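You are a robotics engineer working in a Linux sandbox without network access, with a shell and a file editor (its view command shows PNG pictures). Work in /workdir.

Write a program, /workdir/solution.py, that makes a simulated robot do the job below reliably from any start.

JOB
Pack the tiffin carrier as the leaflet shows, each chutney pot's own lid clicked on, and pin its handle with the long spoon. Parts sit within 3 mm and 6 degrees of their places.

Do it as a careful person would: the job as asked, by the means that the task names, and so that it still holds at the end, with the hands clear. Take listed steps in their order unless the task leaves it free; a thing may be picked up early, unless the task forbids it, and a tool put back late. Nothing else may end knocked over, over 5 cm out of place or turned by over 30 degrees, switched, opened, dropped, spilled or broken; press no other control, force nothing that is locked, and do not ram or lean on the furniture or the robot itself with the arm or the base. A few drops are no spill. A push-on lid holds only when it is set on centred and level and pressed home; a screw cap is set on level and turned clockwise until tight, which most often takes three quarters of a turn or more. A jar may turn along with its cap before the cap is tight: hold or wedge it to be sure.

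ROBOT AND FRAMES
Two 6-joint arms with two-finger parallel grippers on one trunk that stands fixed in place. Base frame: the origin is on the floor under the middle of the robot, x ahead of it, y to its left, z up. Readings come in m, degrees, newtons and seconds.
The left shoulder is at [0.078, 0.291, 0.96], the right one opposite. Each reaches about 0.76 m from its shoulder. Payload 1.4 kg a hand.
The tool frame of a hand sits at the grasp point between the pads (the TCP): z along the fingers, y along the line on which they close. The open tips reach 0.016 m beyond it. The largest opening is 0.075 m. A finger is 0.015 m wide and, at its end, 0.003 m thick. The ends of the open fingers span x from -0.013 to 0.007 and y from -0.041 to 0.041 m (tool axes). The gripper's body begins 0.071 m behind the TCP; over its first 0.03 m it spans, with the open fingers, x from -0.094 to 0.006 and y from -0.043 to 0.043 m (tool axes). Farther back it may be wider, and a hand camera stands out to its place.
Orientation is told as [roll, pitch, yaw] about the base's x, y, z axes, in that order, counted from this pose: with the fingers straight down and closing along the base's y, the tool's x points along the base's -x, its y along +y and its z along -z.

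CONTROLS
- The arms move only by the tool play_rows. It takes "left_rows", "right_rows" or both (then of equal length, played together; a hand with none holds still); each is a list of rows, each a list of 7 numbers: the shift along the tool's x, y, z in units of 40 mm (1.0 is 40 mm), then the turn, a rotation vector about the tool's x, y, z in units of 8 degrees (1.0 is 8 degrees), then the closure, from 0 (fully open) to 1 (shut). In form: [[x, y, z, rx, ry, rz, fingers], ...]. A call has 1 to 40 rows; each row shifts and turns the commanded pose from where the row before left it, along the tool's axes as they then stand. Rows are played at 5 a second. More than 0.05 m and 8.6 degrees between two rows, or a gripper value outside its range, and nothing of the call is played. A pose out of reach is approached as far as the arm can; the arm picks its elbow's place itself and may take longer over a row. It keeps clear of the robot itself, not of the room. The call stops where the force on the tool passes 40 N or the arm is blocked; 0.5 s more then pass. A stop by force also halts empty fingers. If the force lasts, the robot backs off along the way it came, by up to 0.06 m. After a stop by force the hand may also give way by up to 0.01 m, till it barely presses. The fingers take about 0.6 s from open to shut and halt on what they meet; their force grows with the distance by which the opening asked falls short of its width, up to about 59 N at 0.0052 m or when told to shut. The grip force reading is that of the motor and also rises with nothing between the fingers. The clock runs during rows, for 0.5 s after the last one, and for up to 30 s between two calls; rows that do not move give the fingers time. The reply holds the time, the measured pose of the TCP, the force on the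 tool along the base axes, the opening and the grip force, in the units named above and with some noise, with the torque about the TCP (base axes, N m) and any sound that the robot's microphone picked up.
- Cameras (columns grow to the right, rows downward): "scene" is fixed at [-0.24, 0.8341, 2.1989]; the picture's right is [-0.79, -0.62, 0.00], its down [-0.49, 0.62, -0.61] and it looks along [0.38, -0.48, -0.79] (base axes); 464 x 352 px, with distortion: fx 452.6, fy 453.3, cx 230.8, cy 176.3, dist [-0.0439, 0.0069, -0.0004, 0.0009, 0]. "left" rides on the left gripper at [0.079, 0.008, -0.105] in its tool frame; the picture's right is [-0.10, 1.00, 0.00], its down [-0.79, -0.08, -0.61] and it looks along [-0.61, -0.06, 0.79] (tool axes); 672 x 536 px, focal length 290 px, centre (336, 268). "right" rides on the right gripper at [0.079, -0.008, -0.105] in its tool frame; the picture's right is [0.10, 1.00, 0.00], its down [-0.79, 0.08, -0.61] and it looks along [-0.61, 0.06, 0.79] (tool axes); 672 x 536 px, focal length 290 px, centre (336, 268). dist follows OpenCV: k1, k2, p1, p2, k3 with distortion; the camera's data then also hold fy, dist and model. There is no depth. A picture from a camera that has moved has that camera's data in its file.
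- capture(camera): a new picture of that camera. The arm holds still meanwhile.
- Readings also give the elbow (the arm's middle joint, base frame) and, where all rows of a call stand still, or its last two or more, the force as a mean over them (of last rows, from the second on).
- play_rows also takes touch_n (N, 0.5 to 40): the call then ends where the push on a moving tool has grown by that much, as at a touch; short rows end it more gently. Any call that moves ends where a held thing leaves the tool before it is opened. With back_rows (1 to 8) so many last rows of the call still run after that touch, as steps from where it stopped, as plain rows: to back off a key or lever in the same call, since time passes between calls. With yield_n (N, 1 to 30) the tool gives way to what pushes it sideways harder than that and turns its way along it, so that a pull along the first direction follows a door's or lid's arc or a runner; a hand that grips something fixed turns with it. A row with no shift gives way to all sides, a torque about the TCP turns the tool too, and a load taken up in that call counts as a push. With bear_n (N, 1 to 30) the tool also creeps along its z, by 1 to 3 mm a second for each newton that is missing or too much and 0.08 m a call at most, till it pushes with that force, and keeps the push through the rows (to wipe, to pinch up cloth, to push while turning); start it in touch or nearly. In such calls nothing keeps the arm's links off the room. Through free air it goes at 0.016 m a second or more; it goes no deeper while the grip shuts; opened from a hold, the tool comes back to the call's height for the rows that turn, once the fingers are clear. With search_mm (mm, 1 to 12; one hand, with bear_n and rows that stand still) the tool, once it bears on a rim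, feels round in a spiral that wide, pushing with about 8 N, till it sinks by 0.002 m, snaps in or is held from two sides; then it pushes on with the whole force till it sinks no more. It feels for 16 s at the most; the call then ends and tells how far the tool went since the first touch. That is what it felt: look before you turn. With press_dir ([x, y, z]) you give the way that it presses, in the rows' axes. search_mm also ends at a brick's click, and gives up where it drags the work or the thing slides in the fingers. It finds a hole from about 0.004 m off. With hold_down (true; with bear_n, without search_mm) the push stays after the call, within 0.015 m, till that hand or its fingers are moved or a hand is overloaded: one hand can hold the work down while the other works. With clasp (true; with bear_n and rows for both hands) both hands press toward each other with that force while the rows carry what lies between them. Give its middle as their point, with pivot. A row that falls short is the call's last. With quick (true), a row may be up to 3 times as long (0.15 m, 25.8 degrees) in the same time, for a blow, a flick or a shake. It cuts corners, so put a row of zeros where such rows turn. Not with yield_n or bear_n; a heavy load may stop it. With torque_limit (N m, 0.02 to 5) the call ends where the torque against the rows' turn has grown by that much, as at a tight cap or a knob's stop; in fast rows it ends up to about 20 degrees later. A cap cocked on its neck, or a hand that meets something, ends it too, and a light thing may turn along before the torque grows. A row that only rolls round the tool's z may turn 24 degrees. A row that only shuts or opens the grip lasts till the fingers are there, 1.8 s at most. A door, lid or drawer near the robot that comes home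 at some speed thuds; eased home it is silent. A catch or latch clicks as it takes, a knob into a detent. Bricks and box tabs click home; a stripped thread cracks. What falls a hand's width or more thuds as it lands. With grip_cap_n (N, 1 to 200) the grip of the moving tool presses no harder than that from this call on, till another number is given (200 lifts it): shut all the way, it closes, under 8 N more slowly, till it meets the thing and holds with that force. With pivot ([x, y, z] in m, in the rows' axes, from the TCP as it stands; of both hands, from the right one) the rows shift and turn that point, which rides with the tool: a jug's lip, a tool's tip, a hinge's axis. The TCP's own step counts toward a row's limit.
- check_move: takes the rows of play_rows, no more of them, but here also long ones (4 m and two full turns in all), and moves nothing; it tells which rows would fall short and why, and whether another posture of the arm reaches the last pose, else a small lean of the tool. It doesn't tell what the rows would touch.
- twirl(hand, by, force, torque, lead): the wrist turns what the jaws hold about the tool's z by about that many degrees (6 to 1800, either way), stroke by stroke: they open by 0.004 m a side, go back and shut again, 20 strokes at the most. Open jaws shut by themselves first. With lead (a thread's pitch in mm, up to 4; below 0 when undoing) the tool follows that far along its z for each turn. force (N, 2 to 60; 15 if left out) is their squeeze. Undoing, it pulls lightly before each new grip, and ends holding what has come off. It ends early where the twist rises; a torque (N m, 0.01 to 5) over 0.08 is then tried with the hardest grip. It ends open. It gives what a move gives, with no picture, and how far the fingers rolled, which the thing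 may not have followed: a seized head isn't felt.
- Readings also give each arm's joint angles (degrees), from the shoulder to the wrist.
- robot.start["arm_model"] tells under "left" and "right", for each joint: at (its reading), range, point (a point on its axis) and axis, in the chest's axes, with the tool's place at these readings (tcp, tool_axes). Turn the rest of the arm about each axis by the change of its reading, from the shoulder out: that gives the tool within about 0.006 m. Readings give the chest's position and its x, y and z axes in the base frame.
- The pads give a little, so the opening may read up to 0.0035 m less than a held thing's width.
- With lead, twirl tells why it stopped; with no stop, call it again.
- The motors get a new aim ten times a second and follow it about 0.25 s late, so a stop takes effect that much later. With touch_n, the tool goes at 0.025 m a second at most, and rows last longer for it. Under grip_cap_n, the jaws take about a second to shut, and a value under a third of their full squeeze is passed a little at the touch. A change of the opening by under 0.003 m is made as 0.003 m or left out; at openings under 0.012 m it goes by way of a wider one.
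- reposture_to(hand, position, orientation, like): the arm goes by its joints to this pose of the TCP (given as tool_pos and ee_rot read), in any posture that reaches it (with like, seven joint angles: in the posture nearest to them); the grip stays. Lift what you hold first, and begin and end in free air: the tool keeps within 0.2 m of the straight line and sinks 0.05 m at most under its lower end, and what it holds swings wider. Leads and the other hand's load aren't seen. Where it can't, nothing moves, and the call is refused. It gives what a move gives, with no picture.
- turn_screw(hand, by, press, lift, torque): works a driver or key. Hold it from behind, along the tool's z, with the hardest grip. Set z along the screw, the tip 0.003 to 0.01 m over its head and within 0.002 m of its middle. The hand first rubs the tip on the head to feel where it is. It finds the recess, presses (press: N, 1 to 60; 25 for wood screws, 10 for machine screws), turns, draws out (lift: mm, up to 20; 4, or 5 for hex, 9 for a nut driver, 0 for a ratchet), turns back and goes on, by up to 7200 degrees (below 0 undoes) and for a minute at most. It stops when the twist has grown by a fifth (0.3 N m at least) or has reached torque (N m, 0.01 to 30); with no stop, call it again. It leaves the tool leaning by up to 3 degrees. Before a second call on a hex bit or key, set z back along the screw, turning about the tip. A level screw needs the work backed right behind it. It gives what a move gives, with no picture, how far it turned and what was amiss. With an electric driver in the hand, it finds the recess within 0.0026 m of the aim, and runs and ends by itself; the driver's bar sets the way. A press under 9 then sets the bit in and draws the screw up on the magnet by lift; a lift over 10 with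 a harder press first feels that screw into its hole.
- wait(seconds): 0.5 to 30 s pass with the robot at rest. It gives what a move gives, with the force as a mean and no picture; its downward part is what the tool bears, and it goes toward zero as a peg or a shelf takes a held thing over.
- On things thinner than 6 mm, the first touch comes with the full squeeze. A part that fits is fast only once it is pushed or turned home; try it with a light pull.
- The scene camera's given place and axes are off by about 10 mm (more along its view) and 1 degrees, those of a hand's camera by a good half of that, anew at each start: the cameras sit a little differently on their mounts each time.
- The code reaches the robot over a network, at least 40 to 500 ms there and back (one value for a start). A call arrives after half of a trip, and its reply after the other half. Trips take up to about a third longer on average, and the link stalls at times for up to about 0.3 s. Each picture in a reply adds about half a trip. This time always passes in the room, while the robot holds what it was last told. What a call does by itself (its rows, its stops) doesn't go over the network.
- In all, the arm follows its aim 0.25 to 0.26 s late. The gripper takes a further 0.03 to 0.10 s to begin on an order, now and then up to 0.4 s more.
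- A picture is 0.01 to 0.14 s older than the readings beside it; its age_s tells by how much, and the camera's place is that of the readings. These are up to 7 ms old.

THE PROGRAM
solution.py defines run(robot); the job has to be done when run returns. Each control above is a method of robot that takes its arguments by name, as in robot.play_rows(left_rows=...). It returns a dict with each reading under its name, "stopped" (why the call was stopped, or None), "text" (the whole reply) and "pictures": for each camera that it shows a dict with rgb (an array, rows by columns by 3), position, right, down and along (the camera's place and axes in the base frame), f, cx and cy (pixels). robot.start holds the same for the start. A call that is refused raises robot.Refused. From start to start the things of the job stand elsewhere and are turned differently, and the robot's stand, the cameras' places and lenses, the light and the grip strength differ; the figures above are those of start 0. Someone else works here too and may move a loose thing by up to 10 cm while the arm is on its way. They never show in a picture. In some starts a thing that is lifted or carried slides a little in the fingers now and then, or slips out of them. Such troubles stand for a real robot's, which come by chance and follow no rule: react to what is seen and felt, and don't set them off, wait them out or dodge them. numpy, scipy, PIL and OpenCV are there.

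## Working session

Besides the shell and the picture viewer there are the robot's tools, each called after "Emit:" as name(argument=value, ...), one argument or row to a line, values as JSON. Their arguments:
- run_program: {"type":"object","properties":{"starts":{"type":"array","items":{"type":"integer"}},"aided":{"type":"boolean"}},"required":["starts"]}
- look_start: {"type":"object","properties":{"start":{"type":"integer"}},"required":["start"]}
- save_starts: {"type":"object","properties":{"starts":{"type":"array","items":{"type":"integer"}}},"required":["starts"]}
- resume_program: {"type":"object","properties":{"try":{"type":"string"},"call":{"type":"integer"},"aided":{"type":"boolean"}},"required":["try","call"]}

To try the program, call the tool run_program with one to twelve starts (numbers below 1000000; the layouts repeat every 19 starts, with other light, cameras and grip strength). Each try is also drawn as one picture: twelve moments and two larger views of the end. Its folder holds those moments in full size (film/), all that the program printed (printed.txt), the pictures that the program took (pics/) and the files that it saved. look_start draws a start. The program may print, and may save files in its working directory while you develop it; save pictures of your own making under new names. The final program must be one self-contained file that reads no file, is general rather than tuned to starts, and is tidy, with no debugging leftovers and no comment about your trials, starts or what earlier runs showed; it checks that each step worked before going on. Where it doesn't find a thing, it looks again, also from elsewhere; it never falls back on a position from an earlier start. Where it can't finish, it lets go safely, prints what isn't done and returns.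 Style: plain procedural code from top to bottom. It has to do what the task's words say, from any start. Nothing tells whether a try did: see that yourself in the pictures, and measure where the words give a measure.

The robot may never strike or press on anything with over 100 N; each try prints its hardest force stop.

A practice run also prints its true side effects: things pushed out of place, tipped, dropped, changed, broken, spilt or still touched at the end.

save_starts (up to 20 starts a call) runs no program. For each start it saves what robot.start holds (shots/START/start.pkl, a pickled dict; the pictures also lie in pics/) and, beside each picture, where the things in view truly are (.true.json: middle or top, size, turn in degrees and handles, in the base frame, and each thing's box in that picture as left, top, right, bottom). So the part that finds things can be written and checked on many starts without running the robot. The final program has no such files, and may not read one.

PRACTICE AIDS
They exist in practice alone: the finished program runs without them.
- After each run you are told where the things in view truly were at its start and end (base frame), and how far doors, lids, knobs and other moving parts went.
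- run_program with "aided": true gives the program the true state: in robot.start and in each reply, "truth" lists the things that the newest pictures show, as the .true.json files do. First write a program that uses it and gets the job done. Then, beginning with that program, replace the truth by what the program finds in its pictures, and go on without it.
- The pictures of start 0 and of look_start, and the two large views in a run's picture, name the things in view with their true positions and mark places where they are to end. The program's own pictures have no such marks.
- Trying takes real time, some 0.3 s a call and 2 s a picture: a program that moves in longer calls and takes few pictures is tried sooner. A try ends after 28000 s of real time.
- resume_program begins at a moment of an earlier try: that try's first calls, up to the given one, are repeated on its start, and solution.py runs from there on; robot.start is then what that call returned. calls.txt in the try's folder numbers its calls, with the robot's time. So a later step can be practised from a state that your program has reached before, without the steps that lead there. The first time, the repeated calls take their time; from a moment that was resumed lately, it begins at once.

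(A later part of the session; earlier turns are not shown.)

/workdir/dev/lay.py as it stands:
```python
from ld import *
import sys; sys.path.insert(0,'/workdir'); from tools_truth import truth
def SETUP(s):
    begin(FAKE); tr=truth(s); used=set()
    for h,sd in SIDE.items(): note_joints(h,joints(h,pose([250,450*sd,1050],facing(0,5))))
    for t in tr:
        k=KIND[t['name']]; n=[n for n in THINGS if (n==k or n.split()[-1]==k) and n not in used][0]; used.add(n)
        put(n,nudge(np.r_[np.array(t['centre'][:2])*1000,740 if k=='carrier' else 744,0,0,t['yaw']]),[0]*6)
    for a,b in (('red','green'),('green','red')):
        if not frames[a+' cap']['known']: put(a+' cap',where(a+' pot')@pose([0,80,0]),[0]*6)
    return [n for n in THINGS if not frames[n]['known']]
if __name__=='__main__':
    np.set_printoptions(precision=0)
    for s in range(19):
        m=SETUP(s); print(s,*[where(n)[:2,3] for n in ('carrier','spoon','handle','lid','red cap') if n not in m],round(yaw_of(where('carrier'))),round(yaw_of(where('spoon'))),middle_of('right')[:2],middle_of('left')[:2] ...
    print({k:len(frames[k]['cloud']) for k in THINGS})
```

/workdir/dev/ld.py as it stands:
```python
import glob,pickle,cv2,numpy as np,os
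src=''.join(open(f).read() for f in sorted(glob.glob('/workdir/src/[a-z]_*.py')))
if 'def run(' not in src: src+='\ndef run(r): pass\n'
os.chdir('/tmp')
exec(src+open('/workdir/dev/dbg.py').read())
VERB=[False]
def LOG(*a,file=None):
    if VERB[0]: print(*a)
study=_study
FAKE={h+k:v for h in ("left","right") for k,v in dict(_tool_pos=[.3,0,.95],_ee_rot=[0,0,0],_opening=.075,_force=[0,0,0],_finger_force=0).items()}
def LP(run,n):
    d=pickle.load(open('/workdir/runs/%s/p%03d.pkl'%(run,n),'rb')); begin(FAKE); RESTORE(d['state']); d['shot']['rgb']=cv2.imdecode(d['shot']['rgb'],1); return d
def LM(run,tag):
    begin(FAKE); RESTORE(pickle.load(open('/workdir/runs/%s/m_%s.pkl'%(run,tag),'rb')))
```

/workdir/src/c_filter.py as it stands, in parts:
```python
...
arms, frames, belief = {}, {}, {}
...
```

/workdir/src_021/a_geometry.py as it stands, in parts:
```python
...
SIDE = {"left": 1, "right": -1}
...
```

```bash
cd /workdir; cat src/f_survey.py src/g_planning.py
```

```text
# ---------------------------------------------------------------- looking around


def unsettle(name, share):
    """Lets a thing have been pushed, or have slid down and swung in the fingers, by this share of a few mm."""
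    hand = frames[name]["on"]
    if hand in SIDE:
        pads = where(hand) @ pose(10 * Z)
        loosen(name, share * np.array([1.2, 0.3, 1.2, 1, 5, 1.5]), pads)
        loosen(name, share * np.array([0, 0, 4, 0, 0, 0]), pose(pads[:3, 3]))
    else:
        loosen(name, share * np.array([3, 3, 0.3, 0.3, 0.3, 2]))


def track(picture, name):
    """Fits a thing that may have moved a little; it counts as moved where, with its load, it then fits clearly better."""
    edges = with_load(picture, name)
    unmoved = fit(picture, name, edges, need=2)
    if unmoved is None:
        return None
    unsettle(name, 0.05)
    need, cov = max(unmoved + 0.07 + 3.5 / len(edges), 0.52), belief["cov"]
    del DEBUG[-1:]  #D
    glimpsed = len(edges) < min(0.3 * len(frames[name]["edges"]), 80)
    nearby = unmoved > 0.45 or frames[name]["on"] in SIDE and frames[name]["size"][2] < 30
    for amount in [] if need > 0.88 or glimpsed else [1] if nearby else [1, 3, 5]:
        belief["cov"] = cov.copy()
        unsettle(name, amount)
        if (share := fit(picture, name, edges, need)) >= need:
            LOG("  MOVED", name, "%.2f" % unmoved, amount)  #D
            return share
        del DEBUG[-1:]  #D
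    belief["cov"] = cov
    fit(picture, name, in_sight(picture, name))
    return unmoved


def study(hand, shot, watched=()):
    """Fits the fingers and all known things to a picture, plain shapes first; notes in it what share of each was found."""
    picture = arms[hand]["picture"] = prepare(hand, shot)
    opening = arms[hand]["opening"]
    if opening > 40 and not arms[hand]["holds"]:
        frames[hand]["edges"] = np.concatenate([wire(corners, 0 * Z, step=2.5) for corners in fingers(hand, opening)])
        fit(picture, hand, frames[hand]["edges"], 0.6)
    mask_hands(picture)
    eye = where((hand, "camera"))[:3, 3]
    ranges = {name: norm(where(name)[:3, 3] - eye) for name in THINGS if frames[name]["known"]}
    order = sorted(ranges, key=lambda name: (frames[name]["on"] is not None, name in watched, len(frames[name]["edges"]) > 300, ranges[name]))
    picture["shares"] = {name: track(picture, name) if name in watched else fit(picture, name, in_sight(picture, name))
                         for name in order if ranges[name] < 450}
    return picture


def find_again(picture, name):
    """Searches the trays and the table round the last place of a thing that was moved."""
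    last, steps = where(name), np.arange(-110, 111, 5.0)
    yaws = yaw_of(last) + np.arange(-30, 31, 6) if frames[name]["size"][1] else [0]
    return find(picture, name, grid(last[0, 3] + steps, last[1, 3] + steps, [TABLE + 2], [0], [0], yaws), (5, 5, 2.5, 1, 1, 4))


def look(robot, hand, *names):
    """Takes a picture in which the named things, the carrier and whatever is held may have moved a little.
    Things that are gone from their places are searched for; returns whether none was."""
    watched = [other for other in THINGS if other in (*names, "carrier") or frames[other]["on"] in SIDE]
    picture, calm = study(hand, robot.capture(camera=hand)["pictures"][hand], watched), True
    for other, share in picture["shares"].items():
        frame = frames[other]
        if share is not None and share > 0.47:
            frame["lost"] = False
        elif share is not None and share < 0.25 and not rides_on(other, SIDE) and (calm and other in watched or frame["on"] is None):
            frame["lost"] |= len(with_load(picture, other)) > min(0.5 * len(frame["edges"]), 100)
        if frame["lost"]:
            calm &= not find_again(picture, other) and other not in watched
            LOG("  LOST", other, "still" if frame["lost"] else "found", where(other)[:3, 3], max([d[1] for d in DEBUG] + [0])); DEBUG.clear()  #D
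    return calm


def searching_view(robot, hand):
    """A picture in which the known things have lost their colour along their outlines, and the pose it was taken from."""
    picture = study(hand, robot.capture(camera=hand)["pictures"][hand], ["carrier"])
    camera = where((hand, "camera"))
    for name, share in picture["shares"].items():
        if share and share > 0.47 and not frames[name]["lost"]:
            for place, across in zip(*outline(picture, in_sight(picture, name), inv(camera) @ where(name))[2:]):
                cv2.circle(picture["tint"], np.int32(place - 2 * across + 0.5), 3, 0, -1)
    return picture, camera


def likely_spots(views, name, middle, sizes):
    """The spots within these sizes of the middle one at which several views agree best on a thing, and how well."""
    spots = middle + chance.uniform(-1, 1, (80000 if sizes[5] else 20000, 6)) * sizes
    for blur in 6, 5, 4, 3, 2.5, 2, 2, 1.5:
        spots = vacant(name, spots[norm(spots[:, 3:5] - middle[3:5], axis=1) <= 2.7 * sizes[3]])
        scores = np.mean([likeness(*view, name, spots, blur) for view in views], 0)
        best = spots[np.argsort(-scores)[:int(8 * blur**2)]]
        spots = np.concatenate([best, *(best + chance.normal(0, blur / 10, (15, len(best), 6)) * np.minimum(sizes, [5, 5, 5, 30, 30, 6]))])
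    return best, scores.max(initial=0)


def find_fallen(views, name, middle, size, floors):
    """Searches several views for a thing round the middle: level on a floor within so many mm of its height,
    unless it fits clearly better askew or on top of something."""
    radius, half, _ = frames[name]["size"]
    tilt, (yaw, swing) = 500 / (radius + half), (yaw_of(where(name)), 85) if half else (0, 0)
    level, level_score = likely_spots(views, name, np.r_[middle, 0, 0, yaw], [size, size, floors, 0, 0, swing])
    askew, askew_score = likely_spots(views, name, np.r_[middle + 15 * Z, 0, 0, yaw], [size, size, 25, tilt, tilt, swing])
    LOG("  scores %.2f %.2f" % (level_score, askew_score), level[:1], askew[:1])  #D
    if level_score > max(0.3, 0.78 * askew_score):
        return find(views[-1][0], name, level, (1, 1, 0.3 + floors, 0.5, 0.5, 2), 0.5)
    return askew_score > 0.33 and find(views[-1][0], name, askew, (2, 2, 2, tilt / 4, tilt / 4, 2), 0.6)


def seek(robot, hand, name):
    """Looks for a lost thing from several sides: round its last place, in the carrier's top pan and all over the table."""
    last = np.r_[where(name)[:2, 3], TABLE + 2]
    floor = max((where(pan)[:3, 3] for pan in ["carrier", *TIERS, "lid"] if rides_on(pan, ["carrier"])), key=lambda p: p[2]) + FLOOR * Z
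    regions = [(hand, last, 140, 2)]
    if name != "carrier":
        regions.insert(int(norm((last - floor)[:2]) > 65), (hand, floor, 65, 0))
    regions += [(side, np.array([x, y * SIDE[side], TABLE + 2]), 140, 2) for side in (hand, OTHER[hand]) for y in (100, 370) for x in (400, 600)]
    for side, middle, size, floors in regions:
        rest(robot, OTHER[side])
        grip(robot, side, OPEN)
        views = []
        for heading in chance.normal([35, -70, 0, -35], 8):
            travel(robot, side, viewpoint(side, middle, heading, 5 * floors, 200 + size, 0.25))
            views.append(searching_view(robot, side))
            if len(views) > 2 and find_fallen(views, name, middle, size, floors):
                LOG("  SOUGHT", name, where(name)[:3, 3], turn_of(where(name)), frames[name]["on"], DEBUG[-1]); DEBUG.clear()  #D
                CHECK(None, "found", name)  #D
                return
    raise RuntimeError(f"the {name} cannot be found")


def search_tray(picture):
    """Looks for the carrier and for those things of this hand's tray that are not known yet."""
    hand = picture["hand"]
    for name in ON_TRAY[hand]:
        if not frames[name]["known"]:
            yaws = range(-100, -79, 5) if name in ("spoon", "handle") else [0]
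            spots = grid(range(-180, 201, 5), range(-280, 281, 5), [TRAY], [0], [0], yaws)
            find(picture, name, spots + np.pad(middle_of(hand)[:2], (0, 4)))
    if not frames["carrier"]["known"]:
        find(picture, "carrier", grid(range(430, 650, 5), range(-180, 180, 5), [TABLE], [0.0], [0], range(-132, -50, 6)))


def middle_of(hand):
    places = [where(name)[:3, 3] for name in ON_TRAY[hand] if frames[name]["known"]]
    return np.mean(places, 0) if places else np.array([500, 280 * SIDE[hand], TRAY])


def survey(robot):
    """Finds all things and calibrates both arms by looking at them from many sides."""
    views, prior = [], belief["cov"].copy()
    doubts = dict.fromkeys(THINGS, 0)
    for hand in "right", "left":
        for target, heading, lean, away in [(None, 0, 0, 0), (hand, 0, 5, 330), (hand, 15, 10, 300), (hand, 45, 5, 270), (hand, 0, 35, 260),
                                            (hand, -40, 20, 270), (hand, -70, 10, 260), ("carrier", -35, 25, 290), ("carrier", -65, 35, 280)]:
            with mishaps_noted(robot):
                if target == hand:
                    travel(robot, hand, viewpoint(hand, middle_of(hand), heading, lean, away, 0.4))
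                elif target and frames[target]["known"]:
                    travel(robot, hand, viewpoint(hand, where(target)[:3, 3] + 60 * Z, heading, lean, away))
                elif not target:
                    travel(robot, hand, pose([400, 280 * SIDE[hand], 965], facing(0, 0)))
            shot = robot.capture(camera=hand)["pictures"][hand]
            views.append((hand, arms[hand]["q"], arms[hand]["play"], shot))
            picture = study(hand, shot)
            for name, share in picture["shares"].items():
                if share is not None:
                    doubts[name] += 1 if share < 0.47 else -0.5
                    if doubts[name] >= 1:
                        forget(name)
                        doubts[name] = 0
            search_tray(picture)
        with mishaps_noted(robot):
            rest(robot, hand)
    belief["cov"] = prior
    for name in THINGS:
        if frames[name]["known"]:
            T = where(name)
            put(name, nudge(np.r_[T[:2, 3], TABLE if name == "carrier" else TRAY, 0, 0, yaw_of(T)]), [6, 6, 0.2, 0.2, 0.2, 4])
    for hand, q, side, shot in views + [(hand, arm["q"], arm["play"], None) for hand, arm in arms.items()]:
        note_joints(hand, q)
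        arms[hand]["play"] = side
        if shot:
            study(hand, shot)
    for name in THINGS:
        if not frames[name]["known"]:
            middle = np.mean([middle_of(hand) for hand in SIDE if name not in ON_TRAY[OTHER[hand]]], 0)
            put(name, nudge(np.r_[middle, 0, 0, -90]), [1] * 6)
            forget(name)


# ---------------------------------------------------------------- choosing grips and ways

PLACES = {  # the leaflet's steps in their order: what a thing goes on, and where
    IDLIS[0]: ("carrier", (26.2, -26.2, FLOOR)),
    IDLIS[1]: ("carrier", (-26.2, -26.2, FLOOR)),
    IDLIS[2]: ("carrier", (26.2, 26.2, FLOOR)),
    IDLIS[3]: ("carrier", (-26.2, 26.2, FLOOR)),
    TIERS[0]: ("carrier", (0, 0, PITCH)),
    "red pot": ("carrier", (0, 30, PITCH + FLOOR)),
    "green pot": ("carrier", (0, -30, PITCH + FLOOR)),
    "red cap": ("red pot", (0, 0, 19.5)),
    "green cap": ("green pot", (0, 0, 19.5)),
    TIERS[1]: ("carrier", (0, 0, 2 * PITCH)),
    VADAS[0]: ("carrier", (28.6, -16.5, 2 * PITCH + FLOOR)),
    VADAS[1]: ("carrier", (-28.6, -16.5, 2 * PITCH + FLOOR)),
    VADAS[2]: ("carrier", (0, 33, 2 * PITCH + FLOOR)),
    "lid": ("carrier", (0, 0, 3 * PITCH)),
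    "handle": ("carrier", (0, 0, 132)),
    "spoon": ("carrier", (17.8, 0, 148.3)),
}
# The pads touch at "point" and their tips reach past it by "depth". "turns" leave a thing alike. It comes from
# "entry" or else from above, goes to its place against "axis", and is lined up at each of the distances "stops"
# but the last, where it is let go at one of the "slopes". The other hand watches that from "views": a distance along
# the axis and a viewpoint. A "packed" thing is nearly in place and is gripped again only to be shifted a little.
USUAL = dict(headings=[0], leans=range(-10, 41, 5), tilts=[0], turns=range(0, 360, 4), force=200,
             entry=None, axis=Z, stops=[6, 0.5], slopes=[0], views=[])
ASIDE, ABOVE, IN_FRONT = (15, -10, 10, 270, 0.3, -50), (80, -120, 10, 230, 0, 30), (25, -20, 55, 210, 0.2, 30)
GRIPS = {
    "carrier": dict(USUAL, point=(-71.6, 0, 140), depth=16, width=3, weight=2.3, headings=[90], turns=[0]),
    "tier": dict(USUAL, point=(0, -66, 34), depth=12, width=3, weight=1.3, headings=[0, 180],
                 entry=(0, -55, 18), stops=[7, 0.5], views=[ASIDE]),
    "lid": dict(USUAL, point=(0, 0, 20), depth=7, width=19.4, weight=1, entry=(0, -55, 18), stops=[8, 0.5], views=[ASIDE]),
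    "handle": dict(USUAL, point=(0, 0, 57.4), depth=10, width=14, weight=1, tilts=range(-40, 41, 5), turns=[0, 180],
                   stops=[44, 34, 22, 12, 1], views=[ASIDE]),
    "spoon": dict(USUAL, point=(54.7, 0, 12), depth=3.3, width=12, weight=0.4, headings=[0, 180], leans=[-10, 0, 30], turns=[0],
                  entry=(190, 0, 0), axis=X, stops=[167.5, 159, 151, 30.5, 22.5, 13], views=[ABOVE, IN_FRONT]),
    "packed spoon": dict(USUAL, point=(87.3, 0, 12), depth=7, width=31, weight=0.2, headings=[0, 180], turns=[0],
                         axis=X, stops=[10, 0], views=[IN_FRONT]),
    "pot": dict(USUAL, point=(0, 0, 21), depth=7, width=44, weight=0.4, force=12, stops=[2.5]),
    "closed pot": dict(USUAL, point=(0, 0, 26), depth=5, width=50.6, weight=0.4, force=8, stops=[2.5]),
    "cap": dict(USUAL, point=(0, 0, 6), depth=3, width=50.6, weight=0, force=8, stops=[9, 3]),
    "idli": dict(USUAL, point=(0, 0, 9.6), depth=5, width=46, weight=0.2, force=3.5, stops=[7], slopes=[0, -5, 5, -10, 10]),
    "packed idli": dict(USUAL, point=(0, 0, 9.6), depth=0, width=45.5, weight=0.1, force=3.5, stops=[1], tilts=[0, -5, 5]),
    "vada": dict(USUAL, point=(0, 0, 10), depth=5, width=52, weight=0.2, force=3.5, stops=[5], slopes=[0, -5, 5]),
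    "packed vada": dict(USUAL, point=(0, 0, 10), depth=2, width=52, weight=0.1, force=3.5, stops=[1], tilts=[0, -5, 5]),
}


def style_of(name):
    return GRIPS[frames[name]["kind"]]


def trouble(hand, poses, name, rise):
    """How tight the hand is at each of the poses round a thing, and whether it can rise from there."""
    spare = np.minimum(reach(hand, poses), reach(hand, pose(rise * Z) @ poses))
    gaps = np.full(spare.shape, -50.0)
    if spare.max() > 1:
        gaps[spare > 1] = hand_gap(hand, poses[spare > 1], style_of(name)["width"] + 4, obstacles(hand, [name]))
    DEV['gaps'] = gaps, spare  #D
    return np.exp(-gaps / 3) + np.exp(-spare.clip(0) / 3) + (angles_for(hand, poses)[..., 5] / 1000)**2


def turns_of(name):
    return pose(R=turn(np.outer(style_of(name)["turns"], Z)))


def releases(hand, name, goal, holds):
    """The poses in its goal's frame at which a thing may be let go, and the trouble of each with each hold."""
    style = style_of(name)
    tilts = np.outer(style["slopes"], np.cross(holds[0, :3, 1], Z))
    options = (turns_of(name)[:, None] @ pose(-3 * Z, turn(tilts)) @ pose(3 * Z)).reshape(-1, 4, 4)
    shifts = [*np.outer([1, 0.5], style["entry"])] if style["entry"] else []
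    troubles = [trouble(hand, goal @ pose(shift) @ options @ holds[:, None], name, 30 if name in ("handle", "spoon") else 80)
                for shift in shifts + [style["stops"][-1] * style["axis"]]]
    return options, sum(troubles) + 16 * (1 - options[:, 2, 2])


def choose_grip(hand, name, goal):
    """The tool's pose in the thing's frame that is best for taking it and for letting it go at its goal."""
    style, turns = style_of(name), turns_of(name)
    angles = grid(style["headings"], style["leans"], style["tilts"])
    holds = pose(style["point"], facing(*angles.T)) @ pose((style["depth"] - 16) * Z + np.outer(angles[:, 1] / 20, X))
    holds[:, 2, 3] += (1.6 - apply(holds, [[7, 0, 16]])[:, 0, 2]).clip(0)
    taking = trouble(hand, where(name) @ turns @ holds[:, None], name, 80 if frames[name]["on"] and not style["views"] else 50)
    taking += 3 * (where(name) @ turns)[:, 2, 1]**2 * (len(turns) > 2)
    g1 = DEV['gaps']  #D
    leaving = releases(hand, name, goal, holds)[1]
    best = np.argmin(taking.min(1) + leaving.min(1).clip(0, 2) + norm((angles[:, 1:] - [10, 0]) / 100, axis=1)**2)
    if taking[best].min() > 2.2:
        raise RuntimeError(f"the {hand} hand has no grip on the {name}")
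    i, j = taking[best].argmin(), leaving[best].argmin(); DEV['plan'] = (*angles[best], g1[0][best, i], g1[1][best, i], DEV['gaps'][0][best, j], DEV['gaps'][1][best, j]); LOG('grip plan', name, hand, 'style/gap,spare x2', np.round(DEV['plan'], 1))  #D
    return turns[taking[best].argmin()] @ holds[best]


def way_out(hand, T):
    """Steps up from T, each to the side where there is more room, till the hand is in the open or the arm at its limit."""
    steps, way, points = grid([0, -1.5, 1.5], [0, -1.5, 1.5], [5], [0], [0], [0, -1.2, 1.2]), [T], obstacles(hand)
    points = points[norm(points - T[:3, 3], axis=1) < 300]
    while len(way) < 40:
        options = pose(way[-1][:3, 3] + steps[:, :3], turn(steps[:, 3:]) @ way[-1][:3, :3])
        gaps, spare = clearance(hand, options, points), reach(hand, options)
        best = np.argmax(np.minimum(gaps, len(way) - 1) + np.minimum(spare, 3) - 0.5 * norm(steps, axis=1))
        way.append(options[best])
        if len(way) > 7 and (gaps[best] > 14 or spare[best] < 1.8):
            break
    LOG("way", len(way), (way[-1] - T)[:3, 3], turn_of(way[-1] @ inv(T))[2].round(), clearance(hand, np.array(way), points).round().astype(int))  #D
    return np.array(way)
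```

```bash
cd /workdir; cat src/h_job.py
```

```text
# ---------------------------------------------------------------- taking and placing

FEELING = np.array([[0, 0, 0], [0, 0, 0], [1.2, 0, 1.2], [-1.2, 0, -1.2], [0, 1.2, 2.4], [0, -1.2, -2.4]])


def watch(robot, hand, name):
    """Takes a picture to learn where the thing is now, and gives the move up if anything has been moved."""
    if not look(robot, hand, name):
        raise RuntimeError(f"something was moved during the work on the {name}")


def gripping(hand, name):
    width = style_of(name)["width"]
    return max(0.8, 0.8 * width - 2) < arms[hand]["opening"] < width + 4


def note_grip(hand, name, hold):
    """From now on the thing, centred by the fingers, moves with the hand."""
    frames[name].setdefault("home", where(name))
    centring = pose(-(inv(where(hand)) @ where(name) @ hold)[1, 3] * where(hand)[:3, 1])
    put(name, centring @ where(name), [1, 0.3, 0.7, 1.5, 2, 2], hand, where(hand) @ pose(10 * Z))
    arms[hand].update(holds=name, bears=style_of(name)["weight"])


def note_release(hand, base, spot):
    """The thing has come down from where it was let go, and from now on moves with the base."""
    name = arms[hand]["holds"]
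    off = inv(where(base) @ spot) @ where(name)
    tilt = 100 / sum(frames[name]["size"][:2])
    spread = [1.5, 1.5, 2, tilt, tilt, 1] if base and len(style_of(name)["stops"]) > 1 else [2, 2, 0.3, 0.3, 0.3, 2]
    put(name, where(base) @ spot @ nudge(np.r_[off[:2, 3], 0, 0, 0, yaw_of(off)]), spread, base)
    arms[hand].update(holds=None, bears=0)


def cocked(name):
    """Whether a thing rests with one side on the rim that it should have sunk past."""
    return 2 * frames[name]["size"][0] * norm(where(name)[2, :2]) > 3.3


def stops_ahead(name):
    """If a thing is already on the line that leads to its place: the stops that it has yet to be lined up at."""
    if name not in PLACES:
        return []
    (base, offset), style = PLACES[name], style_of(name)
    off = (inv(where(base)) @ where(name))[:3, 3] - offset
    along = off @ style["axis"]
    if norm(off - along * style["axis"]) > 12 or not -15 < along < style["stops"][0] + 10:
        return []
    return style["stops"][max(0, sum(stop > along + 2 for stop in style["stops"]) - 1):]


def take(robot, hand, name, hold):
    """Grips a thing with the tool at this pose of its frame, and lifts it into the open unless it is nearly in place."""
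    style = style_of(name)
    room = hand_gap(hand, (where(name) @ hold)[None], style["width"], obstacles(hand, [name]))[0]
    opening = style["width"] + np.clip(room, 4, 18)
    grip(robot, hand, opening)
    way = inv(where(name)) @ way_out(hand, where(name) @ hold)
    travel(robot, hand, where(name) @ way[-1])
    watch(robot, hand, name)
    follow(robot, hand, where(name) @ way[:3:-1])
    if room < 12:
        watch(robot, hand, name)
        settle(robot, hand, where(name) @ way[3], (1, 1, 3))
    slide(robot, hand, where(name) @ hold)
    watch(robot, hand, name)
    settle(robot, hand, where(name) @ hold, (1.1, 1.1, 1.1))
    grip(robot, hand, 0, style["force"])
    if not gripping(hand, name):
        grip(robot, hand, opening)
        forget(name)
        raise RuntimeError(f"the fingers missed the {name}")
    note_grip(hand, name, hold)
    if not stops_ahead(name):
        follow(robot, hand, where(hand) @ inv(hold) @ way[1:])
        look(robot, hand)
    LOG("in hand", name, (inv(where(hand)) @ where(name) @ hold)[:3, 3], turn_of(inv(where(hand)) @ where(name) @ hold))  #D


def place(robot, hand, base, spot):
    """Brings what the hand holds to a spot of the base's frame, lining it up by sight before each narrow passage."""
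    name = arms[hand]["holds"]
    style, near = (style_of(name), stops_ahead(name)) if base else (USUAL, [])
    stops, watchers = pose(np.outer(near or style["stops"], style["axis"])), [hand, OTHER[hand]] if style["views"] else [hand]
    options, troubles = releases(hand, name, where(base) @ spot, (inv(where(name)) @ where(hand))[None])
    if base and not near and troubles.min() > 1.4:
        raise RuntimeError(f"the {name} has to be gripped in another way")
    if near:
        troubles += norm(turn_of(inv(where(name)) @ where(base) @ spot @ options) / 15, axis=1)**2
    LOG("release", name, turn_of(options[troubles.argmin()]).round(), "%.2f" % troubles.min(), near)  #D

    def tool(T):
        return where(base) @ spot @ T @ options[troubles.argmin()] @ inv(where(name)) @ where(hand)

    def line_up(stop):
        for watcher in watchers:
            watch(robot, watcher, name)
        ends = apply(inv(where(hand)) @ where(name), grid(np.array([-1, 1]) * frames[name]["size"][1], [0], [8]))
        settle(robot, hand, tool(stop), 0.75 + 0.7 * np.abs(spin(where(base), style["axis"])), ends)
        CHECK(robot, "lined up", name)  #D

    if not near:
        if style["entry"]:
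            way = line(stops[0], pose(style["entry"]), np.r_[0, 0, np.linspace(0, 1, 14)])
        else:
            way = inv(where(base) @ spot) @ way_out(hand, tool(stops[0])) @ inv(tool(pose())) @ where(base) @ spot
        travel(robot, hand, tool(way[-1]))
    for ahead, *view in style["views"]:
        target = (where(base) @ spot @ pose(ahead * style["axis"]))[:3, 3]
        travel(robot, OTHER[hand], viewpoint(OTHER[hand], target, *view, arm_cloud(hand, tool(stops[:1 if ahead > 50 else None]))))
        watch(robot, OTHER[hand], name)
    if near:
        slide(robot, hand, pose(Z * max(0, (tool(stops[0]) - where(hand))[2, 3])) @ where(hand), 2.5, free=False)
        slide(robot, hand, tool(stops[0]), 2.5)
    else:
        watch(robot, hand, name)
        CHECK(None, "top", name)  #D
        if distance(where(hand), tool(way[-1])) > 15:
            raise RuntimeError(f"the {name} is not where it was carried to")
        follow(robot, hand, tool(way[:1:-1]), free=False)
    if not base:
        slide(robot, hand, tool(stops[1]), 2.5, free=False)
        slide(robot, hand, where(hand), free=False)
        return
    line_up(stops[0])
    for k in range(1, len(stops)):
        for attempt, shift in enumerate(pose(FEELING * (1 - style["axis"]))):
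            if attempt or k > 1:
                line_up(shift @ stops[k - 1])
            slide(robot, hand, tool(shift @ stops[k]), 2.5, free=False)
            lag = (where(hand) - tool(stops[k]))[:3, 3] @ spin(where(base), style["axis"])
            LOG("lag %.1f" % lag, stops[k][:3, 3], (where(hand) - tool(stops[k]))[:3, 3])  #D
            if lag < 2.5:
                break
            slide(robot, hand, tool(shift @ stops[k - 1]), 2.5, free=False)
        else:
            raise RuntimeError(f"the {name} does not go in")


def back_out(robot, hand):
    way = way_out(hand, where(hand))[1:]
    if reach(hand, way[0]) > 0:
        follow(robot, hand, way[reach(hand, way) > 0])


def let_go(robot, hand, base, spot):
    """Opens the fingers as far as there is room and draws the hand up into the open."""
    name = arms[hand]["holds"]  #D
    width = style_of(arms[hand]["holds"])["width"]
    room = hand_gap(hand, where(hand)[None], width, obstacles(hand))[0]
    grip(robot, hand, width + np.clip(room, 3, 14))
    note_release(hand, base, spot)
    CHECK(robot, "opened", name)  #D
    back_out(robot, hand)


def press(robot, hand, name):
    """Presses a cap in its middle, harder and harder, till it clicks."""
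    grip(robot, hand, 14)
    options = where(name) @ pose(9.4 * Z, facing(*grid(range(0, 360, 10), [0, 10, 20]).T)) @ pose(-16 * Z)
    T = inv(where(name)) @ options[np.argmin(trouble(hand, options, name, 80) + options[:, 2, 2])]
    way = inv(where(name)) @ way_out(hand, where(name) @ T)
    travel(robot, hand, where(name) @ way[-1])
    follow(robot, hand, where(name) @ way[:2:-1])
    watch(robot, hand, name)
    settle(robot, hand, where(name) @ pose(4 * Z) @ T, (1.2, 1.2, 2))
    T = where(name) @ T
    slide(robot, hand, T, 2, free=False)
    for force in range(4, 33, 4):
        reply = follow(robot, hand, np.array([T] * 3), False, np.linspace(force - 3, force, 3))
        LOG("press", force, (where(hand) - T)[:3, 3], arms[hand]["force"])  #D
        if any(sound in str(reply.get("heard")) for sound in ("snap", "click")):
            pot, offset = PLACES[name]
            frames[pot]["kind"] = "closed pot"
            put(name, where(pot) @ pose(offset), [0.2] * 6, pot)
            break
    follow(robot, hand, np.array([T] * 8), False, np.linspace(force, 0, 8))
    unsettle(frames[name]["on"], 0.4)
    back_out(robot, hand)


def inspect_layer(robot, hand, name):
    """Looks at a small thing and its neighbours from above. The shading of an idli draws the fit of its edges
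    aside in the steel pan, so those near their places are measured by the sharpness of their outline."""
    layer = [other for other in THINGS if frames[other]["on"] == "carrier" and not style_of(other)["views"]
             and where(other)[2, 3] > where(name)[2, 3] - 32]
    shifts = grid(*[np.arange(-6, 6.1, 0.5)] * 2, [0])
    scores = {other: np.zeros(len(shifts)) for other in layer if other in IDLIS}
    for other in layer:
        unsettle(other, 0.25)
    for heading in (-50, 0):
        travel(robot, hand, viewpoint(hand, np.r_[where("carrier")[:2, 3], where(name)[2, 3]], heading, 0, 240, 0.15))
        look(robot, hand, name, *layer)
        for idli in scores:
            scores[idli] += sharpness(arms[hand]["picture"], idli, where("carrier") @ pose(PLACES[idli][1] + shifts))
    for idli, score in scores.items():
        fitted = (inv(where("carrier")) @ where(idli))[:3, 3] - PLACES[idli][1]
        if norm(fitted) < 5 and not frames[idli]["lost"] and not frames["carrier"]["lost"]:
            weights = np.exp(score - dot(shifts - fitted, shifts - fitted) / 25)
            put(idli, where("carrier") @ pose(PLACES[idli][1] + weights @ shifts / weights.sum()), [0.2] * 6, "carrier")


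def inspect(robot, hand, name):
    """Looks at a thing that was just packed, at a large one from both sides."""
    look(robot, hand, name)
    if style_of(name)["views"]:
        look(robot, OTHER[hand], name)
        LOG("tilt", name, np.degrees(norm(where(name)[2, :2])).round(1), "z", (inv(where("carrier")) @ where(name))[2, 3].round(1))  #D
        if name != "spoon" and not cocked(name):
            fix(name, [2, 3, 4])
    else:
        inspect_layer(robot, hand, name)
    CHECK(None, "inspected", name)  #D


# ---------------------------------------------------------------- the job

MOST_TRIES = 10
MOST_TRIES = 6  #D


def free_hand(robot, hand):
    """Clears up after a mishap: notes what has slipped out, backs into the open and puts down what is still held."""
    name = arms[hand]["holds"]
    if name:
        grip(robot, hand, 0, style_of(name)["force"])
    if name and not gripping(hand, name):
        put(name, nudge(np.r_[where(name)[:2, 3], TRAY, 0, 0, yaw_of(where(name))]), [1] * 6)
        forget(name)
        arms[hand].update(holds=None, bears=0)
        name = None
    if name and stops_ahead(name):
        (base, offset), style = PLACES[name], style_of(name)
        if frames[name]["kind"].startswith("packed"):
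            return let_go(robot, hand, base, pose(offset))
        axis, first = spin(where(base), style["axis"]), where(base) @ pose(offset + style["stops"][0] * style["axis"])
        slide(robot, hand, pose(axis * ((first - where(name))[:3, 3] @ axis)) @ where(hand), 2.5, free=False)
    if clearance(hand, where(hand)[None], obstacles(hand))[0] < 10:
        back_out(robot, hand)
    if name:
        rest(robot, OTHER[hand])
        place(robot, hand, None, frames[name]["home"])
        let_go(robot, hand, None, frames[name]["home"])


def do_step(robot, name, base, spot):
    hand = "right" if name in ON_TRAY["right"] else "left"
    for side in SIDE:
        free_hand(robot, side)
    for thing in "carrier", base, name:
        if thing and frames[thing]["lost"]:
            return seek(robot, hand, thing)
    rest(robot, OTHER[hand])
    if "packed " + (kind := name.split()[-1]) in GRIPS:
        frames[name]["kind"] = "packed " + kind
        if not (frames[name]["on"] and stops_ahead(name)):
            frames[name]["kind"] = kind
    sunk = (inv(where(base)) @ where(name))[:3, 2] * [1, 1, 0]
    aim = spot @ pose(-1.2 * sunk / length(sunk)) if frames[name]["on"] and cocked(name) else spot
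    take(robot, hand, name, choose_grip(hand, name, where(base) @ spot))
    place(robot, hand, base, aim)
    let_go(robot, hand, base, spot)
    if frames[name]["kind"] == "cap":
        watch(robot, hand, name)
        LOG("tilt", name, np.degrees(norm(where(name)[2, :2])).round(1), "z", (inv(where(base)) @ where(name))[:3, 3].round(1))  #D
        if not cocked(name):
            press(robot, hand, name)
    if base:
        inspect(robot, hand, base if frames[base]["kind"] == "closed pot" else name)
    else:
        look(robot, hand)
    MARK(name)  #D


def in_place(name, base, spot, tries):
    """Whether a thing was last seen at its spot, with a margin that shrinks from try to try. A cap has to have clicked."""
    frame, off = frames[name], inv(where(base) @ spot) @ where(name)
    if frame["lost"] or frame["on"] != base:
        return False
    if name == "carrier":
        return norm(off[:3, 3]) < 30 and abs(yaw_of(off)) < 10
    if frame["kind"] == "cap":
        return frames[base]["kind"] == "closed pot"
    if frame["kind"] == "pot" and any(frames[other]["on"] == name for other in THINGS):
        return True
    slack = (2.3 if frame["kind"] in ("tier", "lid", "handle") else 1.35) + 0.2 * tries
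    return norm(off[:3, 3] * [1, 1, 0.3]) < min(3, slack) and not cocked(name)


def steps_left(steps, tries):
    """The things that are not in place, leaving out what has been checked and then covered."""
    names = list(steps)
    covered = max([0] + [k for k, name in enumerate(names) if style_of(name)["views"] and frames[name]["on"] == "carrier"])
    return [name for name in names[covered:] if not in_place(name, *steps[name], tries[name])]


def pack(robot, steps):
    """Does the first step that is left, again and again, till none is or one keeps failing."""
    tries = dict.fromkeys(steps, 0)
    while (left := steps_left(steps, tries)) and tries[left[0]] < MOST_TRIES:
        tries[left[0]] += 1
        LOG("STEP", left[0], tries[left[0]])  #D
        with mishaps_noted(robot):
            do_step(robot, left[0], *steps[left[0]])
    return left


def run(robot):
    begin(robot.start)
    survey(robot)
    gap = (middle_of("right") + middle_of("left"))[1] / 2 + 15
    handy = nudge(np.array([middle_of("right")[0] - 88, np.clip(0, gap - 25, gap + 25), TABLE, 0, 0, -80]))
    frames["carrier"]["handy"] = handy; MARK("surveyed")  #D
    left = pack(robot, {"carrier": (None, handy), **{name: (base, pose(offset)) for name, (base, offset) in PLACES.items()}})
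    for hand in 3 * list(SIDE):
        with mishaps_noted(robot):
            free_hand(robot, hand)
            rest(robot, hand)
    print("Not in place: " + ", ".join(left) if left else "The carrier is packed and pinned.")
```

```bash
cd /workdir/dev; cat build.py; echo ------; cat dry.py; echo ------; cat x4.py; echo ------; cat dbg.py; echo -----; cat ed.py
```

```text
#!/usr/bin/env python3
"""build.py [final] | [exp.py [state.pkl]]"""
import sys,glob,base64,zlib
src=''.join(open(f).read() for f in sorted(glob.glob('/workdir/src/[a-z]_*.py')))
if sys.argv[1:]==['final']:
    src=''.join(l for l in src.splitlines(True) if not l.rstrip().endswith('#D'))
    while '\n\n\n\n' in src: src=src.replace('\n\n\n\n','\n\n\n')
else:
    if len(sys.argv)>2: src+='\nSAVED=%r\n'%base64.b64encode(zlib.compress(open(sys.argv[2],'rb').read()))+'def RESUME(robot):\n    begin(robot.start if "left_tool_pos" in robot.start else FAKE); RESTORE(pickle.loads(zlib.decompress(base64.b64decode(SAVED))))\nFAKE={h+k:v for h in ("left","right") for k,v in dict(_tool_pos=[.3,0,.95],_ee_rot=[0,0,0],_opening=.075,_force=[0,0,0]).items()}\n'
    if len(sys.argv)>1: src+=open(sys.argv[1]).read()
    src+=open('/workdir/dev/dbg.py').read()
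compile(src,'s','exec'); open('/workdir/solution.py','w').write(src); print(len(src.splitlines()),'lines')
------
from lay import *
import ld,time
# dry.py layouts : whole job with perfect sensing, checks the planning
def segs(h,q):
    T,ax,p=chain(h,q)
    return dict(upper=(p[1],p[2]),fore=(p[2],p[3]),link=(p[3],p[4]),j4=(p[4],p[4]+SIDE[h]*70*ax[4]),motor=(p[5],apply(T,[[-44,0,-75]])[0]),cam=tuple(apply(T,[[0,0,-117],[88,0,-117]])),fing=tuple(apply(T,[[-44,0,-60],[0,0,16]])))
S=np.linspace(0,1,12)[:,None]
def sd(a,b): return norm((a[0]+S*(a[1]-a[0]))[:,None]-(b[0]+S*(b[1]-b[0])),axis=-1).min()
R={}
def dr(r,h,p,free=True,push=0):
    if arms[h]['holds'] and len(p)>8:
        P=(pose_at(h,p)@inv(where(h))@where(arms[h]['holds']))[:,:3,3]; k=arms[h]['holds'].split()[-1][:3]; R['z'][k]=max(R['z'].get(k,0),int(P[:,2].max()-740)); R['x']=min(R['x'],int(P[:,0].min()-where('carrier')[0,3])) if k!='car' else R['x']
    o=segs(OTHER[h],arms[OTHER[h]]['q']); R['rows']+=len(p)
    for q in p[::-4]:
        if norm((chain(h,q)[0]-where(OTHER[h]))[:3,3])<330:
            m=segs(h,q)
            for a in m:
                for b in o:
                    if {a,b}&{'upper','fore','link'} and (d:=sd(m[a],o[b]))<R['d'][0]: R['d']=(round(d),h,a,b,R['step'])
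    note_joints(h,p[-1]-joint_errors(h,p[-1],arms[h]['play'])[0]); arms[h]['q']=p[-1]-joint_errors(h,p[-1],arms[h]['play'])[0]
    return dict(heard='snap')
def gr(r,h,op,force=200): arms[h]['opening']=op if op else style_of(R['step'])['width']
def lg(*a,**k):
    if a[0]=='STEP': R['step']=a[1]
    if a[0]=='travel' and a[6]>R['k'][0]: R['k']=(a[6],R['step'])
    if a[0]=='release' and 'idli' in a[1]: R['tilt'].append(int(round(np.degrees(np.arccos(turn(a[2])[2,2])))))
    if V: print(*a)
vp=ld.viewpoint
def vp2(h,*a):
    T=vp(h,*a)
    if R['step']=='spoon': R['v'].append((inv(where('carrier')@pose(160*Z))@T@pose([79,0,-105]))[:3,3].round().astype(int).tolist())
    return T
ld.drive=dr; ld.grip=gr; ld.look=lambda *a,**k: True; ld.LOG=lg; ld.MARK=ld.CHECK=lambda *a: None; ld.viewpoint=vp2
class Rb: Refused=KeyError
V='v' in sys.argv
for s in [int(a) for a in sys.argv[1:] if a!='v']:
    SETUP(s%19); t=time.time(); R.update(z={},x=0,d=(999,),k=(0,),v=[],rows=0,tilt=[])
    g=np.random.default_rng(s)
    for h in SIDE: belief['mean'][arms[h]['errors']][:6]=g.normal(size=6)*ERROR_SPREAD[0]*.8; belief['mean'][arms[h]['base']]=g.normal(size=3)*10; note_joints(h,joints(h,pose([330,350*SIDE[h],950],facing(0,5))))
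    gap=(middle_of('right')+middle_of('left'))[1]/2+15; C=nudge(np.r_[middle_of('right')[0]-88,np.clip(0,gap-25,gap+25),740,0,0,-80])
    left=pack(Rb,{"carrier": (None, C), **{name: (base, pose(offset)) for name, (base, offset) in PLACES.items()}})
    for h in SIDE: rest(Rb,h)
    print(s,left,R['d'],R['k'],R['z'],R['x'],R['tilt'],R['rows'],'%.0fs'%(time.time()-t),flush=True)
------

# experiment: forced drops
DROP = {}
_drive, _place, _in_place = drive, place, in_place
def place(robot, hand, base, spot):
    DROP['now'] = DROP.pop(arms[hand]['holds'], None) if base else None
    try: return _place(robot, hand, base, spot)
    finally: DROP['now'] = None
def drive(robot, hand, path, free=True, push=0):
    if DROP.get('now') and arms[hand]['holds']:
        _drive(robot, hand, path[:max(2, int(len(path) * DROP['now']))], False); name = arms[hand]['holds']; DROP['now'] = None
        LOG('MISHAP forced drop', name, (where(name)[:3, 3] - [0, 0, 740]).round(), 'rel', (inv(where('carrier')) @ where(name))[:2, 3].round())
        grip(robot, hand, style_of(name)['width'] + 6); CHECK(robot, 'dropped', name)
        LOG('MISHAP lies', [(t['centre'], t['tilt']) for t in DEV['truth'] if KIND.get(t['name'], '?').split()[-1] == name.split()[-1] and (t['tilt'] > 3 or norm(np.array(t['centre'][:2]) * 1000 - where(name)[:2, 3]) < 45)])
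        raise RuntimeError('dropped')
    return _drive(robot, hand, path, free, push)
def in_place(name, base, spot, tries):
    return _in_place(name, base, spot, tries) and not (name in (IDLIS[3], VADAS[2]) and tries == 1)
_run0 = run
def run(robot):
    g = np.random.default_rng(int(abs(sum(robot.start['left_tool_pos']) * 1e4 + robot.start['right_tool_pos'][1] * 1e6)))
    for name in [g.choice(IDLIS[:3]), g.choice(VADAS[:2]), g.choice([TIERS[1], 'green pot', 'green cap', 'lid', 'lid']), g.choice(['handle', 'spoon', 'spoon'])]: DROP[str(name)] = g.uniform(0.05, 1)
    print(DROP); _run0(robot)
------


# ---- dev only
import pickle, time, traceback, base64, zlib
np.set_printoptions(precision=2, suppress=True, linewidth=250)
DEV = dict(calls=0, clock=0, pics=0, truth=None, rec=[])
KIND = {'tiffin carrier': 'carrier', 'tiffin lid': 'lid', 'carrying handle': 'handle', 'long tiffin spoon': 'spoon', 'mint chutney pot': 'green pot', 'tomato chutney pot': 'red pot', 'green pot lid': 'green cap', 'red pot lid': 'red cap', 'steel tier': 'tier', 'idli': 'idli', 'vada': 'vada'}
def LOG(*a, file='log.txt'):
    with open(file, 'a') as f: print('%d' % DEV['calls'], *a, file=f)
def SHORT(n): return ''.join(w[:2] for w in n.split()) if ' ' in n else n[:3]
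def STATE():
    return dict(arms={h: {a: b for a, b in v.items() if a != 'picture'} for h, v in arms.items()}, belief=belief, frames={k: {a: b for a, b in v.items() if a not in ('edges', 'cloud', 'tubes', 'boxes', 'colour', 'radius', 'size')} for k, v in frames.items()}, calls=DEV['calls'], pics=DEV['pics'])
def RESTORE(s):
    arms.update(s['arms']); belief.update(s['belief'])
    for k, v in s['frames'].items(): frames[k].update(v)
    DEV.update(calls=s['calls'], pics=s['pics'])
def MARK(tag):
    EVENTS.append(('mark', tag, None)); pickle.dump(EVENTS, open('events.pkl', 'wb'))
    LOG('=====', tag, 'clock', DEV['clock'], 'cpu %.0f' % time.process_time()); pickle.dump(STATE(), open('m_%s.pkl' % tag.replace(' ', '_'), 'wb'))
def DRAW(pic, rgb, k=1):
    a = (255 * (rgb[..., ::-1] / 255)**0.8).astype(np.uint8); h = pic['hand']; a = cv2.resize(a, None, fx=k, fy=k, interpolation=cv2.INTER_CUBIC)
    for n in [n for n in THINGS if frames[n]['known']]:
        e = in_sight(pic, n)
        if len(e):
            _, _, u, ac = outline(pic, e, inv(where((h, 'camera'))) @ where(n)); d = norm(offsets(pic, u, ac), axis=1)
            for p, dd in zip(u, d): cv2.circle(a, tuple(int(v) for v in ((p + .5) * k - .5) * 16), 10, (0, 255, 0) if dd < 1.3 else (0, 0, 255), -1, cv2.LINE_AA, 4)
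    return np.ascontiguousarray(a[::-1, ::-1])
_study = study
def study(hand, shot, *a, **k):
    DEV['pics'] += 1; n = DEV['pics']
    if DEBUG: LOG('  found', ' '.join('%s:%s:%s:%s' % (SHORT(d[0]), *d[1:]) for d in DEBUG), file='finds.txt')
    DEBUG.clear(); s = STATE(); s = dict(s, belief={k: v for k, v in belief.items()})
    pickle.dump(dict(state=s, hand=hand, shot=dict(shot, rgb=cv2.imencode('.png', shot['rgb'])[1]), truth=DEV['truth']), open('p%03d.pkl' % n, 'wb'))
    pic = _study(hand, shot, *a, **k)
    LOG('pic', n, hand, ' '.join('%s:%s:%s:%s' % (SHORT(d[0]), *d[1:]) for d in DEBUG)); DEBUG.clear()
    im = DRAW(pic, shot['rgb']); cv2.putText(im, '%d %s' % (n, hand), (3, 14), 0, 0.5, (0, 255, 255)); cv2.imwrite('o%03d.jpg' % n, im, [1, 92])
    return pic
CZ = dict({'closed pot': 13, 'packed spoon': 10.2, 'packed idli': 9.6, 'packed vada': 10}, pin=10.2, carrier=86.5, tier=23, lid=13.5, handle=33, spoon=10.2, pot=13, cap=4.7, idli=9.6, vada=10)
def CHECK(robot, tag, name):
    if DEV['truth'] is None: return
    if robot and DEV.get('extra', 1): robot.capture(camera='right' if name in ON_TRAY['right'] else 'left')
    EVENTS.append(('check', (tag, name), DEV['truth']))
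    tr = DEV['truth'] or []; C = [t for t in tr if t['name'] == 'tiffin carrier']
    if not C: return
    yaw = yaw_of(where('carrier')); yaw = np.clip(yaw, C[0]['yaw'] - .5, C[0]['yaw'] + .5)
    Ci = inv(nudge(np.r_[np.array(C[0]['centre'][:2]) * 1000, 740, 0, 0, yaw])); out = []
    for n in [n for n in PLACES if n == name or (tag == 'inspected' and frames[n]['on'] and -25 < (where(n) - where(name))[2, 3] < 25)]:
        M = inv(where('carrier')) @ where(n); m = (M @ pose(CZ[frames[n]['kind']] * Z))[:3, 3]
        c = [(apply(Ci, [np.array(t['centre']) * 1000])[0], t) for t in tr if KIND.get(t['name'], '?').split()[-1] == n.split()[-1]]
        p, t = min(c, key=lambda v: norm(v[0] - m), default=(m + 99, None))
        if norm(p - m) < 30: out.append('%s true(%.1f %.1f %.1f t%s) mine(%.1f %.1f %.1f t%.1f)' % (SHORT(n), p[0], p[1], p[2] - CZ[frames[n]['kind']], t['tilt'], m[0], m[1], m[2] - CZ[frames[n]['kind']], np.degrees(np.arccos(min(1, M[2, 2])))))
        elif n == name: out.append('%s NOTRUTH mine(%.1f %.1f %.1f)' % (SHORT(n), *M[:3, 3]))
    LOG('CHECK', tag, *out, '| C', C[0]['centre'][:2], C[0]['yaw'], C[0]['tilt'])
EVENTS = []
def WRAP(fn):
    f = globals()[fn]
    def g(*a):
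        EVENTS.append((fn, a, {h: arms[h].get('opening') for h in arms})); return f(*a)
    globals()[fn] = g
for fn in ('note_joints', 'note_grip', 'note_release'): WRAP(fn)
_look = look
def look(robot, *a, **k):
    EVENTS.append(('look', a, DEV['pics'] + 1)); return _look(robot, *a, **k)
class REC:
    def __init__(s, r): s.r = r; s.start = r.start; s.Refused = r.Refused
    def __getattr__(s, name):
        def call(**k):
            DEV['calls'] += 1; r = getattr(s.r, name)(**k)
            if name == 'capture': DEV['truth'] = r.get('truth')
            else:
                DEV['clock'] = r.get('clock'); DEV['rec'].append((DEV['calls'], {h: arms[h]['aim'] for h in arms}, {a: b for a, b in r.items() if a not in ('pictures', 'truth')}))
                odd = [l for l in r['text'].split('\n') if not l.startswith(('left_', 'right_', 'chest', 'clock', 'left joints', 'right joints', 'stops so far'))]
                if r.get('stopped') or odd: LOG('!!', r.get('stopped'), odd)
            return r
        return call
_run = run
def run(robot):
    t = time.time()
    try: _run(REC(robot))
    except Exception: print(traceback.format_exc()[-700:]); LOG(traceback.format_exc())
    pickle.dump(DEV['rec'], open('rec.pkl', 'wb')); MARK('end'); print('real %.0f cpu %.0f pics %d' % (time.time() - t, time.process_time(), DEV['pics']))
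-----
def sub(f,a,b):
    f='/workdir/src/'+f if '/' not in f else f
    s=open(f).read(); assert s.count(a)==1,(f,a,s.count(a)); open(f,'w').write(s.replace(a,b))
def cut(f,a,b,new):
    f='/workdir/src/'+f if '/' not in f else f
    s=open(f).read(); i=s.index(a); j=s.index(b,i+1) if b else len(s); open(f,'w').write(s[:i]+new+s[j:])
def S(f,a,b):
    import glob; sub(glob.glob('/workdir/src/%s_*.py'%f)[0],a,b)
```

```bash
cd /workdir/dev; python3 - <<'E'
s=open('dry.py').read()
s=s.replace("ld.viewpoint=vp2\n","ld.viewpoint=vp2; ld.sharpness=lambda p,n,T: np.zeros(len(T))\n")
s=s.replace("    g=np.random.default_rng(s)\n","    g=np.random.default_rng(s)\n    for h in SIDE: arms[h]['picture']=None\n")
open('dry.py','w').write(s)
E
(timeout 500 python3 dry.py 1 4 > /tmp/d1.txt 2>&1 &) ; timeout 500 python3 dry.py 2 5 > /tmp/d2.txt 2>&1; sleep 15; cat /tmp/d1.txt /tmp/d2.txt | cut -c1-330
```

```text
1 [] (135, 'left', 'link', 'fing', 'first tier') (129, 'first idli') {'car': 70, 'idl': 195, 'tie': 222, 'pot': 128, 'cap': 170, 'vad': 203, 'lid': 258, 'han': 211, 'spo': 148} -86 [5, 6, 5, 5] 3093 51s
4 [] (110, 'right', 'link', 'fing', 'spoon') (307, 'first tier') {'car': 70, 'idl': 181, 'tie': 204, 'pot': 119, 'cap': 160, 'vad': 180, 'lid': 200, 'han': 211, 'spo': 148} -87 [5, 5, 5, 5] 3122 58s
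2 [] (145, 'left', 'link', 'fing', 'first tier') (295, 'first idli') {'car': 70, 'idl': 214, 'tie': 210, 'pot': 129, 'cap': 157, 'vad': 180, 'lid': 199, 'han': 210, 'spo': 148} -112 [5, 5, 5, 5] 3170 54s
5 [] (142, 'left', 'link', 'fing', 'first tier') (122, 'first idli') {'car': 70, 'idl': 213, 'tie': 200, 'pot': 129, 'cap': 178, 'vad': 168, 'lid': 200, 'han': 211, 'spo': 148} -75 [5, 5, 5, 5] 3245 55s
```

```bash
cd /workdir/dev; python3 build.py; cp -r ../src ../src_024
```

```text
1548 lines
```

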